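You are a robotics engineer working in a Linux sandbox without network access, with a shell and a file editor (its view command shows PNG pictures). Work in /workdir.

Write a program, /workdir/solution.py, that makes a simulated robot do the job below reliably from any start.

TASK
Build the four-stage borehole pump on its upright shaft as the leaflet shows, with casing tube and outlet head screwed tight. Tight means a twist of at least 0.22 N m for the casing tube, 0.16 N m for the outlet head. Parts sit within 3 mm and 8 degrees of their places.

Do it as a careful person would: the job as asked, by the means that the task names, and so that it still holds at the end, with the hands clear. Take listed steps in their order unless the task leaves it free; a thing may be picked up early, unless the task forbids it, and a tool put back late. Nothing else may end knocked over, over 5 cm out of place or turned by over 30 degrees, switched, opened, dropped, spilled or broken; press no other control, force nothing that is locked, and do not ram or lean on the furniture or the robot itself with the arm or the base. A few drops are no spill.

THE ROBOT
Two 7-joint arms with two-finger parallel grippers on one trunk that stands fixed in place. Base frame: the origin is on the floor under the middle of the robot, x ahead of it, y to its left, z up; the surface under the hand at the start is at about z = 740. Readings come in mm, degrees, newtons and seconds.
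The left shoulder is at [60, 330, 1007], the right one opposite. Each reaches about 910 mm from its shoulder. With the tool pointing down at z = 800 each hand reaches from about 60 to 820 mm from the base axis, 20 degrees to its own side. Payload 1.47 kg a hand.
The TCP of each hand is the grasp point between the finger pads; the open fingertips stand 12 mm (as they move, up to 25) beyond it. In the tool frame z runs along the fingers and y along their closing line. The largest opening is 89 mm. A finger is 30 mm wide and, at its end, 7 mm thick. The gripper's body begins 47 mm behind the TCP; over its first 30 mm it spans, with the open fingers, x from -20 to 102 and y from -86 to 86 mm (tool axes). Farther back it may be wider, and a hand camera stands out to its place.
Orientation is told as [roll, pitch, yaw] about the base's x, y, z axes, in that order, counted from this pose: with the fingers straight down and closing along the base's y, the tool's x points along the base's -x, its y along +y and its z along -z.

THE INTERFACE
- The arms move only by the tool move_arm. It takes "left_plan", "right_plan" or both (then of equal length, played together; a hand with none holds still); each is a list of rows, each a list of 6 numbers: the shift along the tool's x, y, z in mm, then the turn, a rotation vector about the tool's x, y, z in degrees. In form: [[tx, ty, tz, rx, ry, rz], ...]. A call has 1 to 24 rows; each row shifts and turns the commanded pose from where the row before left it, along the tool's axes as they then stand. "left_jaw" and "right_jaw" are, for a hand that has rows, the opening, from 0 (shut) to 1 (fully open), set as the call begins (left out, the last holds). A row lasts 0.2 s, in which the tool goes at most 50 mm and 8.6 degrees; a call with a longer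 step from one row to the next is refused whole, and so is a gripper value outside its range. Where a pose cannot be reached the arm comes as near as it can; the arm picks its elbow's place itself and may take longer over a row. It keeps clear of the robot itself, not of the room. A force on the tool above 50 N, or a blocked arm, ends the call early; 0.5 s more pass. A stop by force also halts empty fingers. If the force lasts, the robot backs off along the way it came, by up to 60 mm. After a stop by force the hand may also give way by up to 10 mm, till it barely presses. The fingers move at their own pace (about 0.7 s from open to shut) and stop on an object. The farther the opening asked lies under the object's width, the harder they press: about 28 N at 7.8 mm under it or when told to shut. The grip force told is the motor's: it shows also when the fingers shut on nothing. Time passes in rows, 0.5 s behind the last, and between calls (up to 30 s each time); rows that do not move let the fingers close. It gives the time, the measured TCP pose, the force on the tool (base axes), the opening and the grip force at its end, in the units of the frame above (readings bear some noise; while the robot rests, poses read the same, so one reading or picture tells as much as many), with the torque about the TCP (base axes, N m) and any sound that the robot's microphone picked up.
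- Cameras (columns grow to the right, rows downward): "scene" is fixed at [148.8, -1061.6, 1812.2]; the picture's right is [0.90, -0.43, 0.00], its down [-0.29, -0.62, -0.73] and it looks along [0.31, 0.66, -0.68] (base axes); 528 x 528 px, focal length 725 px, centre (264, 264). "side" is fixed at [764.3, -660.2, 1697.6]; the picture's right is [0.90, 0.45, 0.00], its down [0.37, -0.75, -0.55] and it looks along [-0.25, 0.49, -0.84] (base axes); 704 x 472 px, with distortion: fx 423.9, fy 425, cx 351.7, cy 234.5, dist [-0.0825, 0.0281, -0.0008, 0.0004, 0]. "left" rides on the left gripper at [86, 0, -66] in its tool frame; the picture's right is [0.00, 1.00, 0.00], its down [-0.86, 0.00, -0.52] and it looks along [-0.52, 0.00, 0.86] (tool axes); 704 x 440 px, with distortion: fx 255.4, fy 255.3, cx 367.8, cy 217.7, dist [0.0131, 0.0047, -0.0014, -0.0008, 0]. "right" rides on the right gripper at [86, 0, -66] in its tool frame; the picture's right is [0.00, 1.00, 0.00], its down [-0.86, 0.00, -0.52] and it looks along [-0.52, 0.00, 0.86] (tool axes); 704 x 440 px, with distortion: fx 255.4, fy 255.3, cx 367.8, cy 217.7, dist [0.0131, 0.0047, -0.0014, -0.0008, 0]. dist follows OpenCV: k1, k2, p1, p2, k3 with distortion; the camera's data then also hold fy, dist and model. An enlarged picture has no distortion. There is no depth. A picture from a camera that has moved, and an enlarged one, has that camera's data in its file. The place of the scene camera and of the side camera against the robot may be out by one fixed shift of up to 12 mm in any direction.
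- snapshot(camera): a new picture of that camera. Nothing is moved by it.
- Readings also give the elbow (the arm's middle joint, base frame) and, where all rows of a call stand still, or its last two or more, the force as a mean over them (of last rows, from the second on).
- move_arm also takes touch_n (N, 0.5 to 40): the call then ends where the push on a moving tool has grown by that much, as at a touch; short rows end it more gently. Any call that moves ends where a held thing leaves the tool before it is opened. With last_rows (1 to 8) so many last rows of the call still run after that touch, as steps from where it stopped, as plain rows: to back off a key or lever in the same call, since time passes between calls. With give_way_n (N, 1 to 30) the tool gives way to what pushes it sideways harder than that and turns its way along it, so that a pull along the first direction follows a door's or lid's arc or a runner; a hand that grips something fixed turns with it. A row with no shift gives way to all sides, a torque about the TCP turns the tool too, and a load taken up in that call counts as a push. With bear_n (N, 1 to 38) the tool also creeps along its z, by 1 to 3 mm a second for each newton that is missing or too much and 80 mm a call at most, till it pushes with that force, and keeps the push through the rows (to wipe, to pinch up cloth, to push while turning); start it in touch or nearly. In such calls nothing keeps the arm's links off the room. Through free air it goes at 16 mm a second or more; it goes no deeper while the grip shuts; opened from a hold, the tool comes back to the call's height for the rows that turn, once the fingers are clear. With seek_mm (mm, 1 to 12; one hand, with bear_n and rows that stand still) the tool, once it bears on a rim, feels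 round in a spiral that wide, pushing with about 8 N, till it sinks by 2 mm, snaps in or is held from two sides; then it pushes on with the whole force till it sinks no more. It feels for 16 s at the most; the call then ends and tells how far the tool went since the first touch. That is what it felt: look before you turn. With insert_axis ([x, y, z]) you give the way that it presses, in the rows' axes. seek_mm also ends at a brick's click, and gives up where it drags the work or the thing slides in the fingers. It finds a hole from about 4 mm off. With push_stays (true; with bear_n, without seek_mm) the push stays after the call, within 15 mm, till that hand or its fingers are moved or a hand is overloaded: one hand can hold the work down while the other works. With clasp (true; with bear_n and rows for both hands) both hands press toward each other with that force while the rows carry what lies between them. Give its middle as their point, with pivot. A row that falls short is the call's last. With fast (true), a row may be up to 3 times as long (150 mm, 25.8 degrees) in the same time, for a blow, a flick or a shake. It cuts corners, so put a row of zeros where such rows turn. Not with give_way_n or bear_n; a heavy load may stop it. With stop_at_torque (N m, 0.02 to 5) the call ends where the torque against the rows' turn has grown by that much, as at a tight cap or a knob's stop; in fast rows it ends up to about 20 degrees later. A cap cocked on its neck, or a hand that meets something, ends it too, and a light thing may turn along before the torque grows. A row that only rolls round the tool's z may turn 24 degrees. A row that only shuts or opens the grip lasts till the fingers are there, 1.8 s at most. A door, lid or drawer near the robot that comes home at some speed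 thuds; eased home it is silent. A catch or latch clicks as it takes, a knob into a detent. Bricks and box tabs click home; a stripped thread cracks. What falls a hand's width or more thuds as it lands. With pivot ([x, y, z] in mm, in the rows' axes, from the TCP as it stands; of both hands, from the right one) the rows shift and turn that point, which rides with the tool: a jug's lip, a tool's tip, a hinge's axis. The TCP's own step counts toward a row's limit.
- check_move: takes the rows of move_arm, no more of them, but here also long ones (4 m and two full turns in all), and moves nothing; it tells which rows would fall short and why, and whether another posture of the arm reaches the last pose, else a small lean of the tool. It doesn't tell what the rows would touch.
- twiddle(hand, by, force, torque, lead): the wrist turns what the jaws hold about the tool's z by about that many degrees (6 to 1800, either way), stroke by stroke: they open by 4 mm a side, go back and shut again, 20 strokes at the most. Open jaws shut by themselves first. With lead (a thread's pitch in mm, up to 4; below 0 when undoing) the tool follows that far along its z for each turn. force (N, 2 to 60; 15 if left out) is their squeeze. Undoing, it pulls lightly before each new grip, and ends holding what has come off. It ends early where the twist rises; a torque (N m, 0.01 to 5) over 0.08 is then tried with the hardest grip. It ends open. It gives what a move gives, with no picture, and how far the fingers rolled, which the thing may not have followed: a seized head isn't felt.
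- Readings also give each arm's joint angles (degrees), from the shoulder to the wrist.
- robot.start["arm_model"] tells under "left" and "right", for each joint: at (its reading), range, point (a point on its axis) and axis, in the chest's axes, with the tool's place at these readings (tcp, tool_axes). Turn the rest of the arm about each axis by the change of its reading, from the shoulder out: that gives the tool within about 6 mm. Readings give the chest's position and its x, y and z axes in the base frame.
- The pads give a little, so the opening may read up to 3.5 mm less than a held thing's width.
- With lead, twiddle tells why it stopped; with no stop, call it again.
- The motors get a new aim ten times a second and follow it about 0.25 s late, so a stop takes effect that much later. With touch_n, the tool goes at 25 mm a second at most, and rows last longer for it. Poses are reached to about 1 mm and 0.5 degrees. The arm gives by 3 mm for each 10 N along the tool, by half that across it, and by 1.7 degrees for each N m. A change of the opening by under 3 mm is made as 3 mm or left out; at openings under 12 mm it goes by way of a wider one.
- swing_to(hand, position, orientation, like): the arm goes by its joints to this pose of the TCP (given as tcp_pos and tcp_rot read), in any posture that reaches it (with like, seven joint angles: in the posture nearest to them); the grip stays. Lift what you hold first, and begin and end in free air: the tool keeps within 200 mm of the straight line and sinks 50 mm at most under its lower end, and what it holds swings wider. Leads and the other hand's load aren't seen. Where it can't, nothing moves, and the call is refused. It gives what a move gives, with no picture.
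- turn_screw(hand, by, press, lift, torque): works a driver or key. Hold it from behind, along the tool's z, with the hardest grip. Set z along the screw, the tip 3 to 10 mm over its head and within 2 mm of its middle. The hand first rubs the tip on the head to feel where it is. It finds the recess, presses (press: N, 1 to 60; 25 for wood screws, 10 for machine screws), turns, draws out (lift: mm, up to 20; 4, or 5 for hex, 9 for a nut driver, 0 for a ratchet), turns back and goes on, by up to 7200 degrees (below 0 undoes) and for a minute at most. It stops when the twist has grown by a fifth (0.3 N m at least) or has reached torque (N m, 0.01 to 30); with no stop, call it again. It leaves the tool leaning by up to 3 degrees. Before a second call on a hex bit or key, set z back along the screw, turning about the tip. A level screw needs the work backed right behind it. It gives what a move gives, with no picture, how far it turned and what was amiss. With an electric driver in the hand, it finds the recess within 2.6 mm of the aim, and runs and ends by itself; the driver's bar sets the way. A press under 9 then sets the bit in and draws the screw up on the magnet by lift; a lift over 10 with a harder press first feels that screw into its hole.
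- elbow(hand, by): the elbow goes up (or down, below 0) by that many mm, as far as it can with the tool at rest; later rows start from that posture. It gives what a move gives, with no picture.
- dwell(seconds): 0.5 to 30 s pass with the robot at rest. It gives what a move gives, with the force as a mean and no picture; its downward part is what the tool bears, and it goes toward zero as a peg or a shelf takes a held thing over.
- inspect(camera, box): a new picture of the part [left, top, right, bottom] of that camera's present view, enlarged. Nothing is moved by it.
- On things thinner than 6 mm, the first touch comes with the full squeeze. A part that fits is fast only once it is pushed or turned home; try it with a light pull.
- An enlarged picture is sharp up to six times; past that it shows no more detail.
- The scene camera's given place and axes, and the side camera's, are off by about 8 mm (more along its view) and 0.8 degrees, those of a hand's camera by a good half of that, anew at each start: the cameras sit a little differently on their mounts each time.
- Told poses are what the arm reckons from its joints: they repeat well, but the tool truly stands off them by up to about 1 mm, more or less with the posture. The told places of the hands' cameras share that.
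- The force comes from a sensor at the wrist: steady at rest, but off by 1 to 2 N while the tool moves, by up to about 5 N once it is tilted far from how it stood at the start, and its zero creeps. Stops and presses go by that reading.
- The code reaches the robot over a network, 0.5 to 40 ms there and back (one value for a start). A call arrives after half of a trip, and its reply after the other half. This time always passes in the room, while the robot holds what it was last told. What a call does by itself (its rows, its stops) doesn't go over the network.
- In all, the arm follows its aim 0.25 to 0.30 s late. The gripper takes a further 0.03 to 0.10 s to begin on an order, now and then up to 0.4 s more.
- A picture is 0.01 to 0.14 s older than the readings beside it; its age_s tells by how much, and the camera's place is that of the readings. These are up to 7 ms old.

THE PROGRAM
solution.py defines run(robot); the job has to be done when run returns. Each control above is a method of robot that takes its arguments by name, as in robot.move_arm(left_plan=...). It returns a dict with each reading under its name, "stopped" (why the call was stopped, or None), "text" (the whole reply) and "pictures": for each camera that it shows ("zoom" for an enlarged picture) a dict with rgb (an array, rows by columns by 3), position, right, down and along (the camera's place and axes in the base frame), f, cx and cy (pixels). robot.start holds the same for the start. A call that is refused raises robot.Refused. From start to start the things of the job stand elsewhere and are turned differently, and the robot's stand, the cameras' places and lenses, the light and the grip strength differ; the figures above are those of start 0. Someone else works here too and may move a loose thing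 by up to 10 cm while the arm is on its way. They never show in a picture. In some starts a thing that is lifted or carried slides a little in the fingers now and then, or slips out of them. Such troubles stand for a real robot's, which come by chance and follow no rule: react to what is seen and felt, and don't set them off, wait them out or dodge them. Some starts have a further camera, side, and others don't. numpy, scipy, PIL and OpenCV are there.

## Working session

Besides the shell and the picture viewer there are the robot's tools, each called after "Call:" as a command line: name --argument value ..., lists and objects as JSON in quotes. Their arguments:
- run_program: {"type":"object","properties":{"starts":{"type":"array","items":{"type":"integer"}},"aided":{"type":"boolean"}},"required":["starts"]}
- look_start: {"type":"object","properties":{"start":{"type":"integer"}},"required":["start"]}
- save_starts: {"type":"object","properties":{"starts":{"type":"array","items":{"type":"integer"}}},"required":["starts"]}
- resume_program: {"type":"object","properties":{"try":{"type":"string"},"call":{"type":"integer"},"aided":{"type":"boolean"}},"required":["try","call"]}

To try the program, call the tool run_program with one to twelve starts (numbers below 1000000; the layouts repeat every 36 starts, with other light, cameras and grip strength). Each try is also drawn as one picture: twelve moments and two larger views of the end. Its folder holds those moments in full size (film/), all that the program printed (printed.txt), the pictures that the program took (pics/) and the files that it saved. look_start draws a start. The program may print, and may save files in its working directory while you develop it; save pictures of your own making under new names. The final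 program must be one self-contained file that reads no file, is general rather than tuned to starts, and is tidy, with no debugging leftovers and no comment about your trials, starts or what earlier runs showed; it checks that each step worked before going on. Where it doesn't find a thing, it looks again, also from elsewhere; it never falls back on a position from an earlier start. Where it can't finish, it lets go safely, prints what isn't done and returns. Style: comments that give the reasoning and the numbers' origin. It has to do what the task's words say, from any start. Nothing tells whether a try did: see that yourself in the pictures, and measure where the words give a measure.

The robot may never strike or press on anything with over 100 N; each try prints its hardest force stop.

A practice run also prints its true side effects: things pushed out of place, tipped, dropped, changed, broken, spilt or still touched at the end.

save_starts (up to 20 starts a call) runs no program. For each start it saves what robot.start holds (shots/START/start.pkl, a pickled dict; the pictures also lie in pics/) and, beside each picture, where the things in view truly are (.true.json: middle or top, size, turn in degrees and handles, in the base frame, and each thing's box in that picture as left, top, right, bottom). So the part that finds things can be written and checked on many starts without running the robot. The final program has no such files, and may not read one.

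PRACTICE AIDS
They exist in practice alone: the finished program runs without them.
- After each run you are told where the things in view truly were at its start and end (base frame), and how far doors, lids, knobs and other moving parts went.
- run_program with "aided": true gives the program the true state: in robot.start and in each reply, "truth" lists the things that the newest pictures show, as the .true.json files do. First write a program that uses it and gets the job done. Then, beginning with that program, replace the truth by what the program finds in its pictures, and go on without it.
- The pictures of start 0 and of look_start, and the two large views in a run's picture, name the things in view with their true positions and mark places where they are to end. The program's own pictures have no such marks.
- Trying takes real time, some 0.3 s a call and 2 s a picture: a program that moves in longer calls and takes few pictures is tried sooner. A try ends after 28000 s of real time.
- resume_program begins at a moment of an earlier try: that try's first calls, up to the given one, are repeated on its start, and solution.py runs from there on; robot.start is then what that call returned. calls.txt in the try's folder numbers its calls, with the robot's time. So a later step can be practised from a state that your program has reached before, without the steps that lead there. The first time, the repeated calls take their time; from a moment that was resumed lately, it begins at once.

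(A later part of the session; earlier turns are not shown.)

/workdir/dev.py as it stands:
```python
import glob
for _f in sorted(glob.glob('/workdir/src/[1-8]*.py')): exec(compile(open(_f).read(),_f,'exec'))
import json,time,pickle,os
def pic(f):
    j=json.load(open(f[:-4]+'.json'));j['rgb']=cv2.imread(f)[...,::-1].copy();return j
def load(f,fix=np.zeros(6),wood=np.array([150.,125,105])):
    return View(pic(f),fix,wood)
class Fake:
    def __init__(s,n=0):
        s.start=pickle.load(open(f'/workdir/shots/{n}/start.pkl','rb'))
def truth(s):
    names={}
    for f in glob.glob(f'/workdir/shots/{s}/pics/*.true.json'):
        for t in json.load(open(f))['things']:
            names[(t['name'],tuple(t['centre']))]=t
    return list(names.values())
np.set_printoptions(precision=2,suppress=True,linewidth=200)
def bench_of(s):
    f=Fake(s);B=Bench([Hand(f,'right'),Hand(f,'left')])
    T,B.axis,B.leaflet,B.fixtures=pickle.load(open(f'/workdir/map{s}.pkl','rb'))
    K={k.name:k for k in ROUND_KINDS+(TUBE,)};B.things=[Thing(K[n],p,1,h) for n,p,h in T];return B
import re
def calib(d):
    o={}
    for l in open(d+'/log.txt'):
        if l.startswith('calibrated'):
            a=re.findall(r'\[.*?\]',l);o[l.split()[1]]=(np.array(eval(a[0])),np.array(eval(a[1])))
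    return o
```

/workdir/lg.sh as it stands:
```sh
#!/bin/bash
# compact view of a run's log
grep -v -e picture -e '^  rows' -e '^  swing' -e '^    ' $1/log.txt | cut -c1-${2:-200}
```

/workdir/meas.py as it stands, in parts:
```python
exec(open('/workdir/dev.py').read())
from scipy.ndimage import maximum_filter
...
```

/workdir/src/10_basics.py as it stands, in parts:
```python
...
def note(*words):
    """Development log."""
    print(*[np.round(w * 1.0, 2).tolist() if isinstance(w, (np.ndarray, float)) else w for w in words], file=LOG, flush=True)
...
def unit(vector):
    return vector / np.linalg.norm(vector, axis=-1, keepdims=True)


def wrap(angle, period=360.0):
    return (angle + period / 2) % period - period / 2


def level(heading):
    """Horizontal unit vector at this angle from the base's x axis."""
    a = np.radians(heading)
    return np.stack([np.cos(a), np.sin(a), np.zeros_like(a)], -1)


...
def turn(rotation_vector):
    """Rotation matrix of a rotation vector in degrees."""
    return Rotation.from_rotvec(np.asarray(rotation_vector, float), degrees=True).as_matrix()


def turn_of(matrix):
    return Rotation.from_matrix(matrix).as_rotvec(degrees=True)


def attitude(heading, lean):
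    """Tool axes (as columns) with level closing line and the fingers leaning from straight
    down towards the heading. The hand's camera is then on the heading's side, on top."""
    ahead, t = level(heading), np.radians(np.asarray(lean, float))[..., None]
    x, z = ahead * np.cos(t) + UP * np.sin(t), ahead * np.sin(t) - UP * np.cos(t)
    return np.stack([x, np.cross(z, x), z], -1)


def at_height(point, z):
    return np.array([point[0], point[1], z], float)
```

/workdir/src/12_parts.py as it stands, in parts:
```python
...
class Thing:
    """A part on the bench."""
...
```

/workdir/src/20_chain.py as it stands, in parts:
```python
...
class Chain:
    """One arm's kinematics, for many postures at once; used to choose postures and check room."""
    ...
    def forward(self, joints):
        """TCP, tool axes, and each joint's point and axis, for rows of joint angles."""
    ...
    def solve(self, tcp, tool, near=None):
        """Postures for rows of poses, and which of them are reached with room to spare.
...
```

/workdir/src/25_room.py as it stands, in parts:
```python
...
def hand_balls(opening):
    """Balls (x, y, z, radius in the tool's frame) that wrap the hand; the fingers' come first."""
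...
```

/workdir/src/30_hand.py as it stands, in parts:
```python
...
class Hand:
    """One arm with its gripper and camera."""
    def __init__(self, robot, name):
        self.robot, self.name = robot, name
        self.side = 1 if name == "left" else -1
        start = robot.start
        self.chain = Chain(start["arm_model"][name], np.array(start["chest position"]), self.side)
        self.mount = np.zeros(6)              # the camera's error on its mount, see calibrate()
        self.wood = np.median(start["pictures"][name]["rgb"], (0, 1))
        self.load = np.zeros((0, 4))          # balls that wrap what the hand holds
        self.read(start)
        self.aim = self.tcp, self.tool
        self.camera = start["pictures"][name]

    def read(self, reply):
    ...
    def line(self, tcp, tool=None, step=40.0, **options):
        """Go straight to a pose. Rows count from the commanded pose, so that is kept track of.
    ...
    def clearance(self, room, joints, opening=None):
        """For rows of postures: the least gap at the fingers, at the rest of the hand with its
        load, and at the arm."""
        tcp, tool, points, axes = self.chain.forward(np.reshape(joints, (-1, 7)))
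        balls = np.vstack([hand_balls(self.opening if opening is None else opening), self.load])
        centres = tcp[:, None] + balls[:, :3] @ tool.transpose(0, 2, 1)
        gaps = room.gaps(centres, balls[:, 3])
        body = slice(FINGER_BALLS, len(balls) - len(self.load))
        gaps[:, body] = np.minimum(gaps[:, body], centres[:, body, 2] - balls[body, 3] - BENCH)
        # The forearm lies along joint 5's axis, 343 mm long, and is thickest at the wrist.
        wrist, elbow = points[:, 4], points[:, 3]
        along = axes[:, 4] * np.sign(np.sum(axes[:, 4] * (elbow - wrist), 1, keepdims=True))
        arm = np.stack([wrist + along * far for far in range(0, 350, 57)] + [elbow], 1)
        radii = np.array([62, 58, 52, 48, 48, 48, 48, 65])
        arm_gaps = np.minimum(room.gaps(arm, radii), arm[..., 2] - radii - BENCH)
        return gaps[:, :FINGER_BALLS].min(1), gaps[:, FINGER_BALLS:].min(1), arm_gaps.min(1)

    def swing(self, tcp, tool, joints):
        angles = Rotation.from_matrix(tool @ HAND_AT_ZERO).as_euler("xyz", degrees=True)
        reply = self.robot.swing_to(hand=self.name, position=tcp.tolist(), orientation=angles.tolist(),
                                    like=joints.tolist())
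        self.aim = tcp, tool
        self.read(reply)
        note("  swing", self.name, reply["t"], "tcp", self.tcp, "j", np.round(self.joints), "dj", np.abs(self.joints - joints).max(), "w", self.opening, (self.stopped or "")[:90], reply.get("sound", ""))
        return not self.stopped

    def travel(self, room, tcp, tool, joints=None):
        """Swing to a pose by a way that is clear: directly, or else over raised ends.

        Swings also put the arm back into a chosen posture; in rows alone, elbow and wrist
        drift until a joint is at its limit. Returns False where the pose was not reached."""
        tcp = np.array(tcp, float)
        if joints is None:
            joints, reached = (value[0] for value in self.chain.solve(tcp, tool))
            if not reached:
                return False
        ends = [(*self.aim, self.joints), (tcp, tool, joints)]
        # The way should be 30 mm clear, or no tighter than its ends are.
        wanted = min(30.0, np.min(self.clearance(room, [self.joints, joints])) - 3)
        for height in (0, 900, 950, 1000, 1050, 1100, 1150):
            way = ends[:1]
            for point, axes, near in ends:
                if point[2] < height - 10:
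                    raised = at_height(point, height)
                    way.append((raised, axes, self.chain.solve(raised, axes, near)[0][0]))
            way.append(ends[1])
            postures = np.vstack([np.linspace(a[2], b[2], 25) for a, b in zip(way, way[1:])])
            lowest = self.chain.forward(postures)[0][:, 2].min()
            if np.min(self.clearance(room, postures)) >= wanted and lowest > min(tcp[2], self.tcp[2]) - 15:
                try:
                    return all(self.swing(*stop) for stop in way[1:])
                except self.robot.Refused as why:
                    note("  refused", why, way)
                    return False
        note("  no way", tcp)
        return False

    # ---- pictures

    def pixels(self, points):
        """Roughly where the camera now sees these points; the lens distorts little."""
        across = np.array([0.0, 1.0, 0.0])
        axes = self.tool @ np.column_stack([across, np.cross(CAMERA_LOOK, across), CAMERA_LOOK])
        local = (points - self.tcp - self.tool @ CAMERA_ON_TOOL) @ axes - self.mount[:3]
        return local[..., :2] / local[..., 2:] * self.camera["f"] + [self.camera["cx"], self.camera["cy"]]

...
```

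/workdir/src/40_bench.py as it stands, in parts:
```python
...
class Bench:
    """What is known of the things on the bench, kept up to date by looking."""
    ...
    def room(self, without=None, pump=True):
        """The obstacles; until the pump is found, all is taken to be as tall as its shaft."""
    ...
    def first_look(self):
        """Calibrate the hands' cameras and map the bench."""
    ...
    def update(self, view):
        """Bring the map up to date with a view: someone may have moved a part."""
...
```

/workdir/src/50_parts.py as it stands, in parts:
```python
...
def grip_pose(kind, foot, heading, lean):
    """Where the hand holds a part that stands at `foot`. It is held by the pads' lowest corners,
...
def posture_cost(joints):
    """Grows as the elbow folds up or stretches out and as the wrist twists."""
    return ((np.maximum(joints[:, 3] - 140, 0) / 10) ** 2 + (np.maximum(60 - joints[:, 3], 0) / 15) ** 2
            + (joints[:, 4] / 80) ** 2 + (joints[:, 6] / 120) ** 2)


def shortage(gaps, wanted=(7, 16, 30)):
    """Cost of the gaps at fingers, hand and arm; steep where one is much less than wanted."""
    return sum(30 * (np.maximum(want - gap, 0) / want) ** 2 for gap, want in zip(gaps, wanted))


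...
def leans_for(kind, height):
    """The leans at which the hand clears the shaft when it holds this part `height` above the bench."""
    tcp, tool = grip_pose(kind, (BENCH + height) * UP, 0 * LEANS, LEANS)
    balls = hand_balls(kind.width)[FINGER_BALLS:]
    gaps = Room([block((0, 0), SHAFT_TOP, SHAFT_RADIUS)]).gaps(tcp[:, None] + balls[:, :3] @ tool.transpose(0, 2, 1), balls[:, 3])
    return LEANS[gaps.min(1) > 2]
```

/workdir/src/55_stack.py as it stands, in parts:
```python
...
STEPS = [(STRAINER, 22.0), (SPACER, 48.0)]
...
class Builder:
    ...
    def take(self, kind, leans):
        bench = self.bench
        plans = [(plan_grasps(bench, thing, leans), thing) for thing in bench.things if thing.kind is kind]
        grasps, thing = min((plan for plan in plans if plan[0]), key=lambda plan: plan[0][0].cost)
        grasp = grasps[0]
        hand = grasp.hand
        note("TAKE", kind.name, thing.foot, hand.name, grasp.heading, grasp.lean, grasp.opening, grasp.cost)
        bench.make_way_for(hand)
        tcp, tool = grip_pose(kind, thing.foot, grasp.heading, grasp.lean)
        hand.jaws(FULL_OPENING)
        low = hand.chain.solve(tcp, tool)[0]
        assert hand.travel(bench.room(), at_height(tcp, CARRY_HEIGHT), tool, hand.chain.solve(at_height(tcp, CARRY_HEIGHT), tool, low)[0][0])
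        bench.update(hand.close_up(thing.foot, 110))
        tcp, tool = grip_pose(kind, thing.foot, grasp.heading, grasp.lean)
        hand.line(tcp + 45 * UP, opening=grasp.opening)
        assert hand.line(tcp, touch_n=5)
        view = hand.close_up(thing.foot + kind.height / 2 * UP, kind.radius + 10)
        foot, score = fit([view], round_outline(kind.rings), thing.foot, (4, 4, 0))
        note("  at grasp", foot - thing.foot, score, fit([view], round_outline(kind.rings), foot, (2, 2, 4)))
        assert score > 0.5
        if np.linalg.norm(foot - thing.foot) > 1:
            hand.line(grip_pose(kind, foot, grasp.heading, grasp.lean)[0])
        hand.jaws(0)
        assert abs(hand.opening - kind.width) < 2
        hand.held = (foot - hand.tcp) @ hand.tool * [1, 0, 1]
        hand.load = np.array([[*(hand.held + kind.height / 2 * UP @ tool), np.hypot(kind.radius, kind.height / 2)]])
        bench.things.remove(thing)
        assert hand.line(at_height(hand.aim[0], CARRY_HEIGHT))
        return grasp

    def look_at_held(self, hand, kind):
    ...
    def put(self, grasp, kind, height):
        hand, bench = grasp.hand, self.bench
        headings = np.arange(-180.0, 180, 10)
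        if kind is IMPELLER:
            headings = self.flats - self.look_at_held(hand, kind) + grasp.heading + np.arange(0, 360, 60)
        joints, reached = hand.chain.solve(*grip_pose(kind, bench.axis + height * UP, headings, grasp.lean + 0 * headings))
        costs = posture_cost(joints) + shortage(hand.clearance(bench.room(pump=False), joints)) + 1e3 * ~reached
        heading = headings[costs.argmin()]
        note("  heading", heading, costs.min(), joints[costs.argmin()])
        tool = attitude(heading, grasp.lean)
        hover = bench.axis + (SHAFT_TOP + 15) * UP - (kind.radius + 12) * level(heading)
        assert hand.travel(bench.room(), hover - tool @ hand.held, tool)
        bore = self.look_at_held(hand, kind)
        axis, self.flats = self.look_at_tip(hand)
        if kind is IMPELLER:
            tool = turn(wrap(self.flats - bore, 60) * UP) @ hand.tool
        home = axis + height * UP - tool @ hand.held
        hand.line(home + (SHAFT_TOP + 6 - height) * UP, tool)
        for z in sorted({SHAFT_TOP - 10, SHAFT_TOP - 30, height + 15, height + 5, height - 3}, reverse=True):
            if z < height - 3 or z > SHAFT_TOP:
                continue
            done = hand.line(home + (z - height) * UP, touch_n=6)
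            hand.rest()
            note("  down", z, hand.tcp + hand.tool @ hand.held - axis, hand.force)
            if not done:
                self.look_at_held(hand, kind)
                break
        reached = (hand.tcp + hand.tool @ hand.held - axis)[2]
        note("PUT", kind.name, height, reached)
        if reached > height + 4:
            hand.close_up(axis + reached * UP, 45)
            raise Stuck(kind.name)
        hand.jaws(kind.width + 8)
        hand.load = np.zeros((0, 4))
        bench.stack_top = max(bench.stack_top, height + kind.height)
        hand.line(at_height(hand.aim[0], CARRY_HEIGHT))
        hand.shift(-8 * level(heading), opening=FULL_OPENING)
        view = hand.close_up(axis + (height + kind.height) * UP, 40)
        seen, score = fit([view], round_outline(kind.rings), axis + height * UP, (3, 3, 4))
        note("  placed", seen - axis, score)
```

```bash
cd /workdir; cut -c1-420 runs/016_start0/log.txt | grep -v picture | tail -32; cat mont.py; ls runs/016_start0
```

```text
    stage diffuser [770.0, -203.86, 740.0] 0.94 None
    stage diffuser [787.18, -405.0, 740.0] 0.94 None
    stage diffuser [555.0, -163.28, 740.0] 0.93 None
    stage diffuser [411.0, -96.78, 740.0] 0.91 None
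    outlet head [594.84, -308.89, 740.0] 0.88 None
    stage impeller [500.5, -272.19, 740.0] 0.87 None
    stage impeller [682.68, -192.97, 740.0] 0.87 None
    stage impeller [660.0, -32.78, 740.0] 0.86 None
    stage impeller [367.5, -233.19, 740.0] 0.85 None
    bearing spider [718.84, 349.44, 740.0] 0.84 None
    poppet [467.0, 177.63, 740.0] 0.82 None
    stage cup [674.31, -110.89, 740.0] 0.81 None
    stage cup [339.0, 138.08, 740.0] 0.79 None
    stage cup [666.0, 263.09, 740.0] 0.76 None
    stage cup [637.0, 166.14, 740.0] 0.69 None
    bearing sleeve [457.5, 83.48, 740.0] 0.94 None
    thrust spacer [765.5, 145.2, 740.0] 0.92 None
    casing tube [550.45, -446.71, 740.0] 0.44 55.36
TAKE strainer ring [466.0, -5.43, 740.0] left -22.5 44.0 75 0.23
  rows left 56.4 1 {'left_jaw': 1.0} tcp [369.4, 172.5, 1042.8] err [-0.01, 0.45, -0.05] F [0.0, -0.4, 0.4] T [0.07, 0.01, 0.01] w 88.8  
  swing left 59.4 tcp [460.5, -3.0, 945.5] j [48.0, 7.0, 11.0, 125.0, 109.0, -27.0, -84.0] dj 4.09 w 88.8  
  rows left 61.2 3 {'left_jaw': 0.8445945945945946} tcp [460.4, -2.2, 825.3] err [-0.06, -0.01, -0.52] F [0.0, 0.1, 0.1] T [0.02, 0.01, -0.02] w 74.7  
  rows left 63.5 2 {'touch_n': 5} tcp [460.6, -2.7, 780.4] err [0.14, -0.51, -0.42] F [0.1, 0.1, 0.0] T [0.02, 0.02, -0.02] w 74.7  
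  at grasp [-0.3, -0.35, 0.0] 0.91 (array([465.74,  -4.86, 740.49]), np.float64(0.9228876595932274))
  rows left 65.4 1 {'left_jaw': 0.0} tcp [460.6, -2.6, 780.5] err [0.14, -0.41, -0.32] F [0.2, -0.3, 0.0] T [0.05, 0.03, 0.01] w 58.8  
  rows left 66.9 5 {} tcp [460.7, -1.8, 944.7] err [0.24, 0.39, -0.3] F [0.1, 0.5, -0.5] T [-0.02, -0.01, -0.06] w 58.8  
  heading -40.0 37.61 [33.56, 34.84, 2.94, 123.65, -4.18, -22.38, -0.2]
  refused it found no way there; nothing moved [(array([460.46,  -2.19, 945.  ]), array([[ 0.66, -0.38,  0.64],
       [-0.28, -0.92, -0.27],
       [ 0.69, -0.  , -0.72]]), array([ 55.5,   7.2,   2.6, 125.2, 109.8, -25.8, -84.8])), (array([530.98, -30.15, 952.5 ]), array([[ 0.55, -0.64,  0.53],
       [-0.46, -0.77, -0.45],
       [ 0.69,  0.  , -0.72]]), array([ 23.99,   7.38,  15.42, 132.81,  13.09,  -4.02, -14.93]))]
import sys,glob,cv2,numpy as np
# usage: mont.py cols width files...
cols=int(sys.argv[1]);w=int(sys.argv[2]);fs=sys.argv[3:]
ims=[]
for f in fs:
    i=cv2.imread(f);i=cv2.resize(i,(w,int(i.shape[0]*w/i.shape[1])),interpolation=cv2.INTER_AREA)
    cv2.putText(i,f.split('/')[-1][:-4],(3,14),0,.5,(0,255,255),1);ims.append(i)
h=max(i.shape[0] for i in ims)
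ims=[np.pad(i,((0,h-i.shape[0]),(0,0),(0,0))) for i in ims]
while len(ims)%cols: ims.append(ims[0]*0)
cv2.imwrite('/workdir/v/a.png',np.vstack([np.hstack(ims[i:i+cols]) for i in range(0,len(ims),cols)]))
calls.txt
film
film.png
log.txt
pics
printed.txt
solution.py
```

View /workdir/start0/pics/000_side.png

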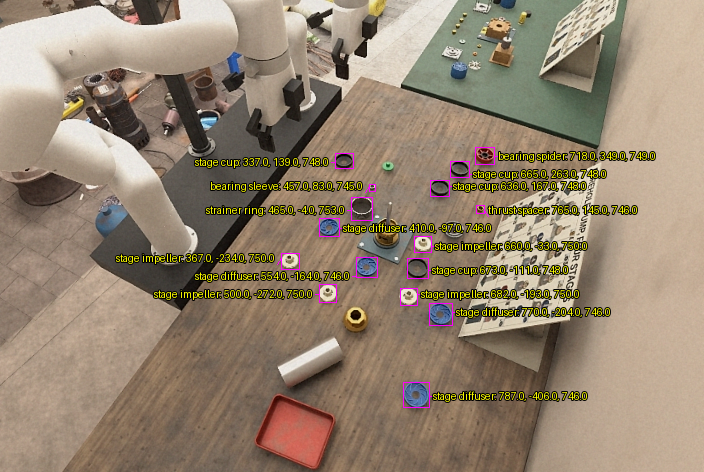

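```bash
cd /workdir; python - <<'E'
import re
s=open('src/30_hand.py').read()
a=s.index('    def travel(');b=s.index('    # ---- pictures')
s=s[:a]+'''    def travel(self, room, tcp, tool, joints=None):
        """Go to a pose by a way that is clear: a swing, with a straight rise before it and a
        straight descent after it where that is needed. Returns False where it was not reached.

        Swings also put the arm back into a chosen posture; in rows alone, elbow and wrist
        drift until a joint is at its limit."""
        tcp = np.array(tcp, float)
        if joints is None:
            joints, reached = (value[0] for value in self.chain.solve(tcp, tool))
            if not reached:
                return False
        # The way should be 30 mm clear, or no tighter than its ends are.
        wanted = min(30.0, np.min(self.clearance(room, [self.joints, joints])) - 3)
        for height in (0, 950, 1000, 1050, 1100, 1150):
            start, end = (at_height(point, max(point[2], height)) for point in (self.aim[0], tcp))
            first, last = self.chain.solve([start, end], [self.aim[1], tool], [self.joints, joints])[0]
            postures = np.linspace([self.joints, first, last], [first, last, joints], 25).reshape(-1, 7)
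            lowest = self.chain.forward(postures)[0][:, 2].min()
            if np.min(self.clearance(room, postures)) < wanted or lowest < min(tcp[2], self.tcp[2]) - 15:
                continue
            if start[2] > self.aim[0][2] and not self.line(start):
                return False
            try:
                return self.swing(end, tool, last) and (end[2] == tcp[2] or self.line(tcp))
            except self.robot.Refused as why:
                note("  refused", why, start, end)
        note("  no way", tcp)
        return False

'''+s[b:]
open('src/30_hand.py','w').write(s)
s=open('src/50_parts.py').read()
s=s.replace('''    """Grows as the elbow folds up or stretches out and as the wrist twists."""
    return ((np.maximum(joints[:, 3] - 140, 0) / 10) ** 2 + (np.maximum(60 - joints[:, 3], 0) / 15) ** 2
            + (joints[:, 4] / 80) ** 2 + (joints[:, 6] / 120) ** 2)''','''    """Grows as the elbow folds up or stretches out, and as the wrist twists or straightens: a
    straight wrist has to spin round for small moves."""
    return ((np.maximum(joints[:, 3] - 140, 0) / 10) ** 2 + (np.maximum(60 - joints[:, 3], 0) / 15) ** 2
            + (joints[:, 4] / 80) ** 2 + (joints[:, 6] / 120) ** 2 + (np.maximum(25 - np.abs(joints[:, 5]), 0) / 8) ** 2)''')
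open('src/50_parts.py','w').write(s)
s=open('src/55_stack.py').read()
s=s.replace('''        costs = posture_cost(joints) + shortage(hand.clearance(bench.room(pump=False), joints)) + 1e3 * ~reached
''','''        raised = hand.chain.solve(*grip_pose(kind, bench.axis + SHAFT_TOP * UP, headings, grasp.lean + 0 * headings), joints)[0]
        load, hand.load = hand.load, np.zeros((0, 4))
        costs = posture_cost(joints) + posture_cost(raised) + shortage(hand.clearance(bench.room(pump=False), joints)) + 1e3 * ~reached
        hand.load = load
''').replace('''joints[costs.argmin()])
''','''joints[costs.argmin()], raised[costs.argmin()])
''').replace('''hover - tool @ hand.held, tool)''','''hover - tool @ hand.held, tool, hand.chain.solve(hover - tool @ hand.held, tool, raised[costs.argmin()])[0][0])''')
open('src/55_stack.py','w').write(s)
E
cat >> dev.py <<'E'
class Counting:
    """counts the calls, so that checkpoints know their number"""
    def __init__(s,robot,n=0): s.r=robot;s.n=n;s.start=robot.start;s.Refused=robot.Refused
    def __getattr__(s,k):
        f=getattr(s.r,k)
        def g(**a):
            s.n+=1
            return f(**a)
        return g
import io
class _P(pickle.Pickler):
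    def persistent_id(s,o):
        if isinstance(o,Counting): return ('robot',)
        if isinstance(o,Kind): return ('kind',o.name)
        if isinstance(o,type) and globals().get(o.__name__) is o and o.__module__ not in ('numpy',): return ('cls',o.__name__)
def checkpoint(b,tag):
    r=b.hands[0].robot
    keep=[h.reply for h in b.hands]
    for h in b.hands: h.reply={'t':h.reply['t']}
    with open(f'ck_{tag}_{r.n}.pkl','wb') as f: _P(f).dump(freeze(b))
    for h,k in zip(b.hands,keep): h.reply=k
    note('CHECKPOINT',tag,r.n)
def freeze(b):
    B=dict(b.bench.__dict__);B.pop('hands');B['things']=[dict(t.__dict__) for t in B['things']]
    return dict(hands=[{k:v for k,v in h.__dict__.items() if k!='chain'} for h in b.hands],chains=[h.chain.__dict__ for h in b.hands],bench=B,b={k:v for k,v in b.__dict__.items() if k not in('hands','bench')})
def restore(robot,path):
    path=glob.glob(path)[0]
    r=Counting(robot,int(path[:-4].split('_')[-1]))
    class U(pickle.Unpickler):
        def persistent_load(s,p):
            if p[0]=='robot': return r
            if p[0]=='kind': return next(k for k in globals().values() if isinstance(k,Kind) and k.name==p[1])
            return globals()[p[1]]
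    d=U(open(path,'rb')).load()
    b=Builder.__new__(Builder);b.__dict__.update(d['b']);b.hands=[]
    for h,c in zip(d['hands'],d['chains']):
        H=Hand.__new__(Hand);H.__dict__.update(h);H.chain=Chain.__new__(Chain);H.chain.__dict__.update(c);b.hands.append(H)
    b.bench=Bench(b.hands);b.bench.__dict__.update(d['bench']);b.bench.things=[Thing(**t) for t in d['bench']['things']]
    return b
E
cat > solution.py <<'E'
exec(open('/workdir/dev.py').read())
def run(robot):
    b=Builder(Counting(robot))
    b.bench.first_look()
    for i,(kind,height) in enumerate(STEPS[:5]):
        checkpoint(b,i)
        b.put(b.take(kind,leans_for(kind,height)),kind,height)
    checkpoint(b,5)
E
python -c "exec(open('dev.py').read())"
```

```text
(no output)
```

Call:
run_program --starts '[0]'

```text
start 0: the program crashed; ended at 69 s after 44 calls; force stops 0; side effects: bore strainer is still touched; picture: runs/017_start0/film.png
truly, at the start (base frame, mm): strainer ring middle [465.0, -4.0, 753.0], turned -54.0 degrees; thrust spacer middle [765.0, 145.0, 746.0], turned -2.0 degrees; stage cup middle [673.0, -111.0, 748.0], turned 96.0 degrees; stage impeller middle [682.0, -193.0, 750.0], turned 100.0 degrees; stage diffuser middle [410.0, -97.0, 746.0], turned 165.0 degrees; stage cup middle [636.0, 167.0, 748.0], turned -103.0 degrees; stage impeller middle [660.0, -33.0, 750.0], turned 37.0 degrees; stage diffuser middle [787.0, -406.0, 746.0], turned -4.0 degrees; stage cup middle [337.0, 139.0, 748.0], turned 57.0 degrees; stage impeller middle [500.0, -272.0, 750.0], turned 70.0 degrees; stage diffuser middle [770.0, -204.0, 746.0], turned 54.0 degrees; stage cup middle [665.0, 263.0, 748.0], turned -99.0 degrees; stage impeller middle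 [367.0, -234.0, 750.0], turned 150.0 degrees; stage diffuser middle [554.0, -164.0, 746.0], turned -37.0 degrees; bearing sleeve middle [457.0, 83.0, 745.0], turned -76.0 degrees; bearing spider middle [718.0, 349.0, 749.0], turned -159.0 degrees
truly, at the end (base frame, mm): strainer ring middle [465.0, -5.0, 1122.0], turned -54.0 degrees; thrust spacer middle [765.0, 145.0, 746.0], turned -2.0 degrees; stage cup middle [673.0, -111.0, 748.0], turned 96.0 degrees; stage impeller middle [682.0, -193.0, 750.0], turned 100.0 degrees; stage diffuser middle [410.0, -97.0, 746.0], turned 165.0 degrees; stage cup middle [636.0, 167.0, 748.0], turned -103.0 degrees; stage impeller middle [660.0, -33.0, 750.0], turned 37.0 degrees; stage diffuser middle [787.0, -406.0, 746.0], turned -4.0 degrees; stage cup middle [337.0, 139.0, 748.0], turned 57.0 degrees; stage impeller middle [500.0, -272.0, 750.0], turned 70.0 degrees; stage diffuser middle [770.0, -204.0, 746.0], turned 54.0 degrees; stage cup middle [665.0, 263.0, 748.0], turned -99.0 degrees; stage impeller middle [367.0, -234.0, 750.0], turned 150.0 degrees; stage diffuser middle [554.0, -164.0, 746.0], turned -37.0 degrees; bearing sleeve middle [457.0, 83.0, 745.0], turned -76.0 degrees; bearing spider middle [718.0, 349.0, 749.0], turned -159.0 degrees
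Traceback (most recent call last):
  File "solution.py", line 7, in run
    b.put(b.take(kind,leans_for(kind,height)),kind,height)
    ~~~~~^^^^^^^^^^^^^^^^^^^^^^^^^^^^^^^^^^^^^^^^^^^^^^^^^
  File "/workdir/src/55_stack.py", line 82, in put
    assert hand.travel(bench.room(), hover - tool @ hand.held, tool, hand.chain.solve(hover - tool @ hand.held, tool, raised[costs.argmin()])[0][0])
           ~~~~~~~~~~~^^^^^^^^^^^^^^^^^^^^^^^^^^^^^^^^^^^^^^^^^^^^^^^^^^^^^^^^^^^^^^^^^^^^^^^^^^^^^^^^^^^^^^^^^^^^^^^^^^^^^^^^^^^^^^^^^^^^^^^^^^^^^^
AssertionError
```

```bash
cd /workdir; cut -c1-330 runs/017_start0/log.txt | grep -v picture | tail -17; tail -5 runs/017_start0/calls.txt | cut -c1-300; ls runs/017_start0 runs/017_start0/film
```

```text
  rows left 54.5 1 {'left_jaw': 1.0} tcp [369.5, 171.5, 1042.7] err [0.09, -0.55, -0.15] F [-0.1, -0.2, 0.0] T [0.03, -0.01, 0.01] w 88.8  
  swing left 57.4 tcp [460.4, -3.5, 945.2] j [49.0, 8.0, 10.0, 125.0, 109.0, -27.0, -84.0] dj 3.3 w 88.8  
  rows left 59.1 3 {'left_jaw': 0.8445945945945946} tcp [460.0, -2.9, 825.3] err [-0.47, -0.61, -0.52] F [-0.3, -0.2, 0.1] T [0.05, -0.01, 0.02] w 74.7  
  rows left 61.5 2 {'touch_n': 5} tcp [460.4, -2.7, 780.0] err [-0.07, -0.41, -0.82] F [-0.2, 0.4, -0.3] T [-0.02, -0.03, -0.04] w 74.7  
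  at grasp [-0.05, -0.49, 0.0] 0.91 (array([465.99,  -5.11, 740.49]), np.float64(0.9235109051068431))
  rows left 63.3 1 {'left_jaw': 0.0} tcp [460.5, -2.9, 780.8] err [0.03, -0.61, -0.02] F [-0.3, 0.1, 0.2] T [0.03, -0.01, -0.01] w 58.8  
  rows left 64.9 5 {} tcp [459.9, -2.5, 945.1] err [-0.57, -0.21, 0.1] F [0.0, -0.1, -0.7] T [0.02, -0.03, 0.0] w 58.8  
  heading -120.0 2.14 [12.03, 49.88, 16.82, 80.7, 35.72, 61.55, -116.81] [11.12, 39.08, 17.22, 76.9, 34.73, 73.12, -107.66]
  rows left 66.0 2 {} tcp [459.9, -3.3, 999.7] err [-0.57, -1.01, -0.3] F [0.0, 0.0, -0.1] T [0.03, 0.02, -0.02] w 58.8  
  refused it found no way there; nothing moved [460.47, -2.29, 1000.0] [589.17, -18.17, 1000.0]
  rows left 67.0 2 {} tcp [459.9, -2.0, 1049.9] err [-0.57, 0.29, -0.1] F [0.0, 0.2, -0.2] T [0.01, 0.01, -0.03] w 58.8  
  refused it found no way there; nothing moved [460.47, -2.29, 1050.0] [589.17, -18.17, 1050.0]
  rows left 68.0 2 {} tcp [460.3, -2.3, 1099.7] err [-0.17, -0.01, -0.3] F [0.1, 0.3, -0.3] T [0.0, 0.02, -0.05] w 58.8  
  refused it found no way there; nothing moved [460.47, -2.29, 1100.0] [589.17, -18.17, 1100.0]
  rows left 69.0 2 {} tcp [461.2, -3.0, 1149.1] err [0.73, -0.71, -0.9] F [0.2, 0.2, -0.5] T [-0.01, -0.01, -0.04] w 58.8  
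  refused it found no way there; nothing moved [460.47, -2.29, 1150.0] [589.17, -18.17, 1150.0]
  no way [589.17, -18.17, 952.8]
36 64.9 s move_arm
37 66.0 s move_arm
38 67.0 s move_arm
39 68.0 s move_arm
40 69.0 s move_arm
runs/017_start0:
calls.txt
ck_0_28.pkl
film
film.png
log.txt
pics
printed.txt
solution.py

runs/017_start0/film:
00_0s.png
01_8s.png
02_13s.png
03_19s.png
04_26s.png
05_34s.png
06_34s.png
07_40s.png
08_54s.png
09_62s.png
10_67s.png
11_69s.png
```

```bash
cd /workdir; python - <<'E'
s=open('dev.py').read()
s=s.replace('''            s.n+=1
            return f(**a)''','''            o=f(**a);s.n+=1
            return o''')
open('dev.py','w').write(s)
E
cat > solution.py <<'E'
exec(open('/workdir/dev.py').read())
def run(robot):
    b=restore(robot,'/workdir/runs/017_start0/ck_0_*')
    h=b.hands[1];h.read(robot.start);h.aim=h.tcp,h.tool
    print(h.joints, robot.start['right_tcp_pos'],robot.start['right_elbow'],robot.start['left_elbow'])
    def tr(tcp,tool,j=None):
        tcp=np.array(tcp,float)
        ang=Rotation.from_matrix(tool @ HAND_AT_ZERO).as_euler("xyz", degrees=True).tolist()
        k={} if j is None else dict(like=list(map(float,j)))
        if j is not None:
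            P=h.chain.forward(np.linspace(h.joints,j,21))[0]; print('  dip',P[:,2].min()-min(tcp[2],h.tcp[2]))
        try:
            h.read(robot.swing_to(hand='left',position=tcp.tolist(),orientation=ang,**k));print('ok',h.tcp,h.joints,h.reply['t']);return True
        except robot.Refused as e: print('refused',e)
    tr(h.tcp+[0,0,30],h.tool,h.joints)
    T=attitude(-40,44);p=[531,-30,980]
    tr(p,T,[ 23.99,   7.38,  15.42, 132.81,  13.09,  -4.02, -14.93]) or tr(p,T)
    T=attitude(-120,44);p=[589,-18,1000]
    tr(p,T,h.chain.solve(np.array(p,float),T)[0][0]) or tr(p,T)
    T=attitude(-22.5,44);p=[460,-2,1000]
    tr(p,T,h.chain.solve(np.array(p,float),T)[0][0]) or tr(p,T)
E
```

```text
(no output)
```

Call:
resume_program --try "017_start0" --call 36

```text
start 0: the program ran to its end; ended at 69 s after 7 calls; force stops 0; side effects: bore strainer is still touched; picture: runs/018_start0/film.png
truly, at the start (base frame, mm): strainer ring middle [465.0, -4.0, 753.0], turned -54.0 degrees; thrust spacer middle [765.0, 145.0, 746.0], turned -2.0 degrees; stage cup middle [673.0, -111.0, 748.0], turned 96.0 degrees; stage impeller middle [682.0, -193.0, 750.0], turned 100.0 degrees; stage diffuser middle [410.0, -97.0, 746.0], turned 165.0 degrees; stage cup middle [636.0, 167.0, 748.0], turned -103.0 degrees; stage impeller middle [660.0, -33.0, 750.0], turned 37.0 degrees; stage diffuser middle [787.0, -406.0, 746.0], turned -4.0 degrees; stage cup middle [337.0, 139.0, 748.0], turned 57.0 degrees; stage impeller middle [500.0, -272.0, 750.0], turned 70.0 degrees; stage diffuser middle [770.0, -204.0, 746.0], turned 54.0 degrees; stage cup middle [665.0, 263.0, 748.0], turned -99.0 degrees; stage impeller middle [367.0, -234.0, 750.0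], turned 150.0 degrees; stage diffuser middle [554.0, -164.0, 746.0], turned -37.0 degrees; bearing sleeve middle [457.0, 83.0, 745.0], turned -76.0 degrees; bearing spider middle [718.0, 349.0, 749.0], turned -159.0 degrees
truly, at the end (base frame, mm): strainer ring middle [464.0, -5.0, 973.0], turned -54.0 degrees; thrust spacer middle [765.0, 145.0, 746.0], turned -2.0 degrees; stage cup middle [673.0, -111.0, 748.0], turned 96.0 degrees; stage impeller middle [682.0, -193.0, 750.0], turned 100.0 degrees; stage diffuser middle [410.0, -97.0, 746.0], turned 165.0 degrees; stage cup middle [636.0, 167.0, 748.0], turned -103.0 degrees; stage impeller middle [660.0, -33.0, 750.0], turned 37.0 degrees; stage diffuser middle [787.0, -406.0, 746.0], turned -4.0 degrees; stage cup middle [337.0, 139.0, 748.0], turned 57.0 degrees; stage impeller middle [500.0, -272.0, 750.0], turned 70.0 degrees; stage diffuser middle [770.0, -204.0, 746.0], turned 54.0 degrees; stage cup middle [665.0, 263.0, 748.0], turned -99.0 degrees; stage impeller middle [367.0, -234.0, 750.0], turned 150.0 degrees; stage diffuser middle [554.0, -164.0, 746.0], turned -37.0 degrees; bearing sleeve middle [457.0, 83.0, 745.0], turned -76.0 degrees; bearing spider middle [718.0, 349.0, 749.0], turned -159.0 degrees
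[ 55.3   7.2   3.  125.  110.2 -26.  -85. ] [380.1, -450.0, 1100.3] [-74.0, -281.1, 1267.9] [108.1, 254.9, 1291.1]
  dip 0.7943683021121615
ok [459.8  -2.7 974.5] [  51.5    5.6    5.6  119.2  123.2  -28.7 -100.6] 65.9
  dip -22.05974037190606
refused it found no way there; nothing moved
ok [531.4 -30.2 980.4] [  -2.9   22.    55.1  101.4  132.5  -27.2 -141.4] 67.8
  dip 0.29906331676102127
refused it found no way there; nothing moved
refused it found no way there; nothing moved
  dip 0.29906331676102127
refused it found no way there; nothing moved
ok [ 459.8   -2.  1000.1] [  28.     4.6   28.9  115.5  128.1  -32.1 -108.2] 69.3
```

```bash
cd /workdir; cat > /tmp/b.py <<'E'
exec(open('dev.py').read())
B=bench_of(0);h=B.hands[1];c=h.chain
def st(a,b,tag):
    P,R,_,_=c.forward(np.linspace(a,b,41))
    up0=UP@R[0];tilt=np.degrees(np.arccos(np.clip((R@up0)[:,2],-1,1)))
    d=unit(P[-1]-P[0]);off=np.linalg.norm((P-P[0])-np.outer((P-P[0])@d,d),axis=1)
    print(tag,'tilt',tilt.max().round(1),'off',off.max().round(),'dip',(P[:,2].min()-min(P[0,2],P[-1,2])).round(),np.round(b))
A=np.array
st(A([55.3,7.2,3,125,110.2,-26,-85]),A([51.5,5.6,5.6,119.2,123.2,-28.7,-100.6]),'ok')
st(A([51.5,5.6,5.6,119.2,123.2,-28.7,-100.6]),A([ 23.99,   7.38,  15.42, 132.81,  13.09,  -4.02, -14.93]),'ref')
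st(A([51.5,5.6,5.6,119.2,123.2,-28.7,-100.6]),A([-2.9,22,55.1,101.4,132.5,-27.2,-141.4]),'ok')
st(A([-2.9,22,55.1,101.4,132.5,-27.2,-141.4]),c.solve(A([589.,-18,1000]),attitude(-120,44))[0][0],'ref')
st(A([-2.9,22,55.1,101.4,132.5,-27.2,-141.4]),c.solve(A([460.,-2,1000]),attitude(-22.5,44))[0][0],'ref')
st(A([-2.9,22,55.1,101.4,132.5,-27.2,-141.4]),A([28,4.6,28.9,115.5,128.1,-32.1,-108.2]),'ok')
st(A([55.3,7.2,3,125,110.2,-26,-85]),A([11.12, 39.08, 17.22, 76.9, 34.73, 73.12, -107.66]),'ref')
print(c.limits)
E
python /tmp/b.py; grep -h -A3 "^  heading" runs/01[345]*/log.txt | cut -c1-200; grep -h -B1 "^  heading" runs/01[345]*/log.txt | cut -c1-200;  grep -h -A3 "^TAKE" runs/01[345]*/log.txt | grep swing| cut -c1-200
```

```text
ok tilt 0.2 off 1.0 dip 0.0 [  52.    6.    6.  119.  123.  -29. -101.]
ref tilt 11.0 off 61.0 dip 0.0 [ 24.   7.  15. 133.  13.  -4. -15.]
ok tilt 4.3 off 23.0 dip -19.0 [  -3.   22.   55.  101.  132.  -27. -141.]
ref tilt 36.6 off 145.0 dip 0.0 [  11.   38.   12.   67.   36.   85. -106.]
ref tilt 17.6 off 116.0 dip 0.0 [ 26. -12.  12. 140. -46.  12.  59.]
ok tilt 2.6 off 14.0 dip -5.0 [  28.    5.   29.  116.  128.  -32. -108.]
ref tilt 10.6 off 115.0 dip 0.0 [  11.   39.   17.   77.   35.   73. -108.]
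[[-175.  175.]
 [-116.  118.]
 [-175.  175.]
 [  -3.  181.]
 [-175.  175.]
 [ -95.  178.]
 [-175.  175.]]
  swing left 56.8 tcp [465.5, -4.9, 944.7] j [39.0, -3.0, 1.0, 138.0, -4.0, 15.0, 6.0] dj 3.22 w 88.8  
  swing left 56.6 tcp [464.8, -5.1, 945.0] j [39.0, -3.0, 1.0, 138.0, -4.0, 15.0, 5.0] dj 3.18 w 88.8  
```

```bash
cd /workdir; python - <<'E'
s=open('src/30_hand.py').read()
s=s.replace('''        self.load = np.zeros((0, 4))          # balls that wrap what the hand holds
''','')
s=s.replace('''        """For rows of postures: the least gap at the fingers, at the rest of the hand with its
        load, and at the arm."""''','''        """For rows of postures: the least gap at the fingers, at the rest of the hand and at the arm."""''')
s=s.replace('''np.vstack([hand_balls(self.opening if opening is None else opening), self.load])''','''hand_balls(self.opening if opening is None else opening)''')
s=s.replace('''slice(FINGER_BALLS, len(balls) - len(self.load))''','''slice(FINGER_BALLS, None)''')
s=s.replace('''    def swing(self''','''    def line_costs(self, room, stops):
        """The worst cost met on straight lines from here through the stops. Each stop is a pair of
        TCPs and tool axes, with one row for each way that is to be judged."""
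        count = len(stops[0][0])
        tcp, tool, joints = np.tile(self.aim[0], (count, 1)), np.tile(self.aim[1], (count, 1, 1)), self.joints
        worst = np.zeros(count)
        for next_tcp, next_tool in stops:
            spin = turn_of(tool.transpose(0, 2, 1) @ next_tool)
            steps = int(max(np.linalg.norm(next_tcp - tcp, axis=1).max() / 60, np.linalg.norm(spin, axis=1).max() / 15) + 1)
            for share in np.arange(1, steps + 1) / steps:
                joints, reached = self.chain.solve(tcp + share * (next_tcp - tcp), tool @ turn(share * spin), joints)
                worst = np.maximum(worst, posture_cost(joints) + shortage(self.clearance(room, joints)) + 1000 * ~reached)
            tcp, tool = next_tcp, next_tool
        self.foreseen = joints
        return worst + posture_cost(joints)

    def swing(self''')
open('src/30_hand.py','w').write(s)
s=open('src/55_stack.py').read()
a=s.index('        headings = np.arange(-180.0, 180, 10)');b=s.index('        bore = self.look_at_held')
s=s[:a]+'''        turns = np.arange(-150.0, 151, 10)
        if kind is IMPELLER:
            turns = wrap(self.flats - self.look_at_held(hand, kind), 60) + np.arange(-120, 121, 60)
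        tools = attitude(grasp.heading + turns, grasp.lean + 0 * turns)
        homes = bench.axis + height * UP - tools @ hand.held
        hovers = homes + (SHAFT_TOP + 15 - height) * UP - (kind.radius + 12) * level(grasp.heading + turns)
        costs = hand.line_costs(bench.room(pump=False), [(hovers, tools), (homes, tools)]) + np.abs(turns) / 100
        best = costs.argmin()
        heading, tool = grasp.heading + turns[best], tools[best]
        note("  heading", heading, costs.min(), np.round(hand.foreseen[best]))
        assert hand.line(hovers[best], tool)
'''+s[b:]
s=s.replace('''        hand.load = np.zeros((0, 4))
''','').replace('''        hand.load = np.array([[*(hand.held + kind.height / 2 * UP @ tool), np.hypot(kind.radius, kind.height / 2)]])
''','').replace('''height, reached)''','''height, reached, np.round(hand.joints))''')
open('src/55_stack.py','w').write(s)
E
cat > solution.py <<'E'
exec(open('/workdir/dev.py').read())
def run(robot):
    b=restore(robot,'/workdir/runs/017_start0/ck_0_*')
    for i,(kind,height) in enumerate(STEPS[:5]):
        checkpoint(b,i)
        b.put(b.take(kind,leans_for(kind,height)),kind,height)
    checkpoint(b,5)
E
python -c "exec(open('dev.py').read())"; head -30 runs/017_start0/calls.txt | tail -4
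```

```text
27 42.4 s swing_to
28 42.4 s inspect
29 54.5 s move_arm
30 57.4 s swing_to
```

Call:
resume_program --try "017_start0" --call 28

```text
start 0: the program ran to its end; ended at 202 s after 139 calls; force stops 0; side effects: none; picture: runs/019_start0/film.png
truly, at the start (base frame, mm): strainer ring middle [465.0, -4.0, 753.0], turned -54.0 degrees; thrust spacer middle [765.0, 145.0, 746.0], turned -2.0 degrees; stage cup middle [673.0, -111.0, 748.0], turned 96.0 degrees; stage impeller middle [682.0, -193.0, 750.0], turned 100.0 degrees; stage diffuser middle [410.0, -97.0, 746.0], turned 165.0 degrees; stage cup middle [636.0, 167.0, 748.0], turned -103.0 degrees; stage impeller middle [660.0, -33.0, 750.0], turned 37.0 degrees; stage diffuser middle [787.0, -406.0, 746.0], turned -4.0 degrees; stage cup middle [337.0, 139.0, 748.0], turned 57.0 degrees; stage impeller middle [500.0, -272.0, 750.0], turned 70.0 degrees; stage diffuser middle [770.0, -204.0, 746.0], turned 54.0 degrees; stage cup middle [665.0, 263.0, 748.0], turned -99.0 degrees; stage impeller middle [367.0, -234.0, 750.0], turned 150.0 degrees; stage diffuser middle [554.0, -164.0, 746.0], turned -37.0 degrees; bearing sleeve middle [457.0, 83.0, 745.0], turned -76.0 degrees; bearing spider middle [718.0, 349.0, 749.0], turned -159.0 degrees
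truly, at the end (base frame, mm): strainer ring middle [566.0, -60.0, 775.0], turned -44.0 degrees; thrust spacer middle [565.0, -61.0, 794.0], turned -12.0 degrees; stage cup middle [673.0, -111.0, 748.0], turned 96.0 degrees; stage impeller middle [682.0, -193.0, 750.0], turned 100.0 degrees; stage diffuser middle [565.0, -59.0, 816.0], turned -175.0 degrees; stage cup middle [565.0, -60.0, 805.0], turned -122.0 degrees; stage impeller middle [660.0, -33.0, 750.0], turned 37.0 degrees; stage diffuser middle [787.0, -406.0, 746.0], turned -4.0 degrees; stage cup middle [337.0, 139.0, 748.0], turned 57.0 degrees; stage impeller middle [500.0, -272.0, 750.0], turned 70.0 degrees; stage diffuser middle [770.0, -204.0, 746.0], turned 54.0 degrees; stage cup middle [665.0, 263.0, 748.0], turned -99.0 degrees; stage impeller middle [565.0, -60.0, 812.0], turned 90.0 degrees; stage diffuser middle [554.0, -164.0, 746.0], turned -37.0 degrees; bearing sleeve middle [457.0, 83.0, 745.0], turned -76.0 degrees; bearing spider middle [718.0, 349.0, 749.0], turned -159.0 degrees
```

```bash
cd /workdir; ./lg.sh runs/019_start0 170; ls runs/019_start0/pics | tr '\n' ' '
```

```text
CHECKPOINT 0 28
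TAKE strainer ring [466.0, -5.35, 740.0] left -22.5 44.0 75 0.23
  at grasp [0.3, -0.54, 0.0] 0.9 (array([465.98,  -5.03, 740.54]), np.float64(0.9189390153471685))
  heading -12.5 4.62 [62.0, 43.0, -9.0, 102.0, 93.0, -23.0, -56.0]
  held [0.19, -1.11, 0.22] 0.8 [-22.97, 1.04, 33.95]
  tip left [566.5, -60.5, 897.0] -30.0 0.96
  down 147.0 [-0.34, 0.12, 147.02] [-0.1, -0.1, 0.0]
  down 127.0 [-0.04, -0.08, 127.22] [0.2, -0.1, -0.2]
  down 37.0 [0.26, 0.12, 37.22] [0.0, 0.0, -0.2]
  down 27.0 [0.16, 0.02, 26.92] [-0.3, 0.3, 0.0]
  down 19.0 [0.97, -0.32, 22.16] [-0.1, -0.3, 5.1]
PUT strainer ring 22.0 22.16 [69.0, 45.0, -18.0, 101.0, 100.0, -18.0, -59.0]
  placed [-0.44, 0.0, 16.57] 0.92
CHECKPOINT 1 54
TAKE thrust spacer [765.26, 145.26, 740.0] left -15.0 50.0 32.5 0.75
  at grasp [0.05, 0.0, 0.0] 0.93 (array([766.28, 144.23, 736.74]), np.float64(0.9467982613929036))
  heading -25.0 4.94 [65.0, 37.0, -23.0, 126.0, 14.0, -28.0, 12.0]
  held [-0.11, -0.44, -0.67] 0.91 [-16.57, 0.45, 27.84]
  tip left [566.02, -60.64, 897.0] -30.0 0.95
  down 147.0 [0.12, -0.19, 147.03] [-0.1, -0.1, -0.3]
  down 127.0 [0.3, -0.44, 127.23] [-0.1, 0.1, 0.2]
  down 63.0 [0.12, -0.39, 63.33] [-0.1, -0.1, -0.1]
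  down 53.0 [0.02, 0.01, 52.93] [-0.1, 0.2, 0.1]
  down 45.0 [0.5, -0.38, 47.37] [-0.5, 0.5, 3.3]
PUT thrust spacer 48.0 47.37 [64.0, 38.0, -21.0, 126.0, 17.0, -28.0, 9.0]
  placed [1.04, -0.7, 42.07] 0.48
CHECKPOINT 2 80
TAKE stage cup [636.5, 165.7, 740.0] left -15.0 44.0 70 0.0
  at grasp [1.04, -0.35, 0.0] 0.78 (array([637.56, 165.91, 740.15]), np.float64(0.7764498205982974))
  heading -35.0 6.52 [48.0, 31.0, -13.0, 125.0, -10.0, -20.0, 15.0]
  held [-0.78, -0.93, -0.33] 0.72 [-17.12, 1.2, 26.74]
  tip left [566.61, -60.38, 897.0] 30.0 0.95
  down 147.0 [0.14, -0.67, 147.17] [0.1, 0.4, -0.2]
  down 127.0 [0.31, -0.91, 126.87] [-0.2, -0.3, -0.1]
  down 72.0 [0.61, -1.01, 72.07] [-0.3, -0.1, 0.1]
  down 62.0 [0.61, -0.81, 61.97] [-0.4, 0.2, 0.3]
  down 54.0 [0.27, -1.08, 58.36] [-1.3, -0.8, 0.6]
  held [0.67, 0.67, 0.11] 0.61 [-16.93, 0.28, 26.78]
PUT stage cup 57.0 58.47 [46.0, 31.0, -10.0, 125.0, -6.0, -19.0, 11.0]
  placed [-0.04, -0.48, 58.78] 0.86
CHECKPOINT 3 110
TAKE stage impeller [367.5, -233.14, 740.0] left -60.0 44.0 32.5 0.0
  at grasp [0.35, -0.05, 0.0] 0.74 (array([ 368.32, -234.91,  739.75]), np.float64(0.7387496885120948))
  held [-0.26, 0.0, -0.67] 0.39 [-22.12, 0.22, 34.36]
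  bore [0.14, 0.05, 21.0] 30.37 0.64
  heading -120.37 9.78 [-16.0, 65.0, 61.0, 82.0, -10.0, 59.0, -90.0]
  held [1.59, -0.44, 0.11] 0.41 [-22.34, -1.37, 33.99]
  bore [0.07, -0.06, 21.0] 29.63 0.8
  tip left [565.57, -61.16, 897.0] -30.37 0.95
  down 147.0 [-0.21, -0.45, 147.12] [0.1, 0.1, 0.2]
  down 127.0 [0.29, -0.35, 127.12] [-0.4, 0.0, -0.3]
  down 75.0 [0.09, -0.55, 75.62] [-0.1, -0.2, 0.2]
  down 65.0 [0.19, -0.35, 65.12] [-0.2, -0.2, -0.1]
  down 57.0 [0.59, -0.45, 60.02] [0.1, -0.2, 0.3]
  held [0.07, 0.11, 1.44] 0.2 [-21.44, -1.38, 32.85]
  bore [-0.15, -0.17, 21.0] -32.22 0.31
PUT stage impeller 60.0 61.46 [-10.0, 58.0, 50.0, 82.0, 4.0, 58.0, -98.0]
  placed [0.44, 0.07, 60.74] 0.65
CHECKPOINT 4 138
TAKE stage diffuser [411.0, -96.91, 740.0] left -52.5 44.0 70 0.0
  at grasp [0.2, -0.89, 0.0] 0.93 (array([411.67, -98.32, 739.8 ]), np.float64(0.93128561341762))
  heading -32.5 7.02 [49.0, 29.0, -9.0, 126.0, 8.0, -18.0, 1.0]
  held [0.3, -1.07, -0.56] 0.86 [-14.62, 0.74, 27.63]
  tip left [566.54, -60.38, 897.0] 30.37 0.96
  down 147.0 [-0.5, 0.48, 146.47] [-0.2, -0.1, 0.0]
  down 127.0 [-0.3, 0.58, 126.27] [-0.2, 0.0, 0.0]
  down 84.5 [-0.57, 0.72, 83.57] [-0.3, -0.2, 0.3]
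  down 74.5 [-0.3, 0.48, 73.97] [-0.3, 0.0, 0.2]
  down 66.5 [-0.6, 0.28, 70.27] [-0.3, -0.9, 0.8]
  held [0.0, 0.52, -0.22] 0.71 [-14.97, 0.3, 27.6]
PUT stage diffuser 69.5 70.05 [45.0, 29.0, -4.0, 125.0, 15.0, -18.0, -6.0]
  placed [-0.22, 0.3, 71.08] 0.88
CHECKPOINT 5 167
035_zoom.json 035_zoom.png 039_zoom.json 039_zoom.png 042_zoom.json 042_zoom.png 047_zoom.json 047_zoom.png 048_zoom.json 048_zoom.png 066_zoom.json 066_zoom.png 070_zoom.json 070_zoom.png 073_zoom.json 073_zoom.png 078_zoom.json 078_zoom.png 079_zoom.json 079_zoom.png 097_zoom.json 097_zoom.png 103_zoom.json 103_zoom.png 106_zoom.json 106_zoom.png 112_zoom.json 112_zoom.png 113_zoom.json 113_zoom.png 127_zoom.json 127_zoom.png 132_zoom.json 132_zoom.png 135_zoom.json 135_zoom.png 139_zoom.json 139_zoom.png 142_zoom.json 142_zoom.png 144_zoom.json 144_zoom.png 145_zoom.json 145_zoom.png 159_zoom.json 159_zoom.png 163_zoom.json 163_zoom.png 169_zoom.json 169_zoom.png 172_zoom.json 172_zoom.png 177_zoom.json 177_zoom.png 178_zoom.json 178_zoom.png 191_zoom.json 191_zoom.png 195_zoom.json 195_zoom.png 
```

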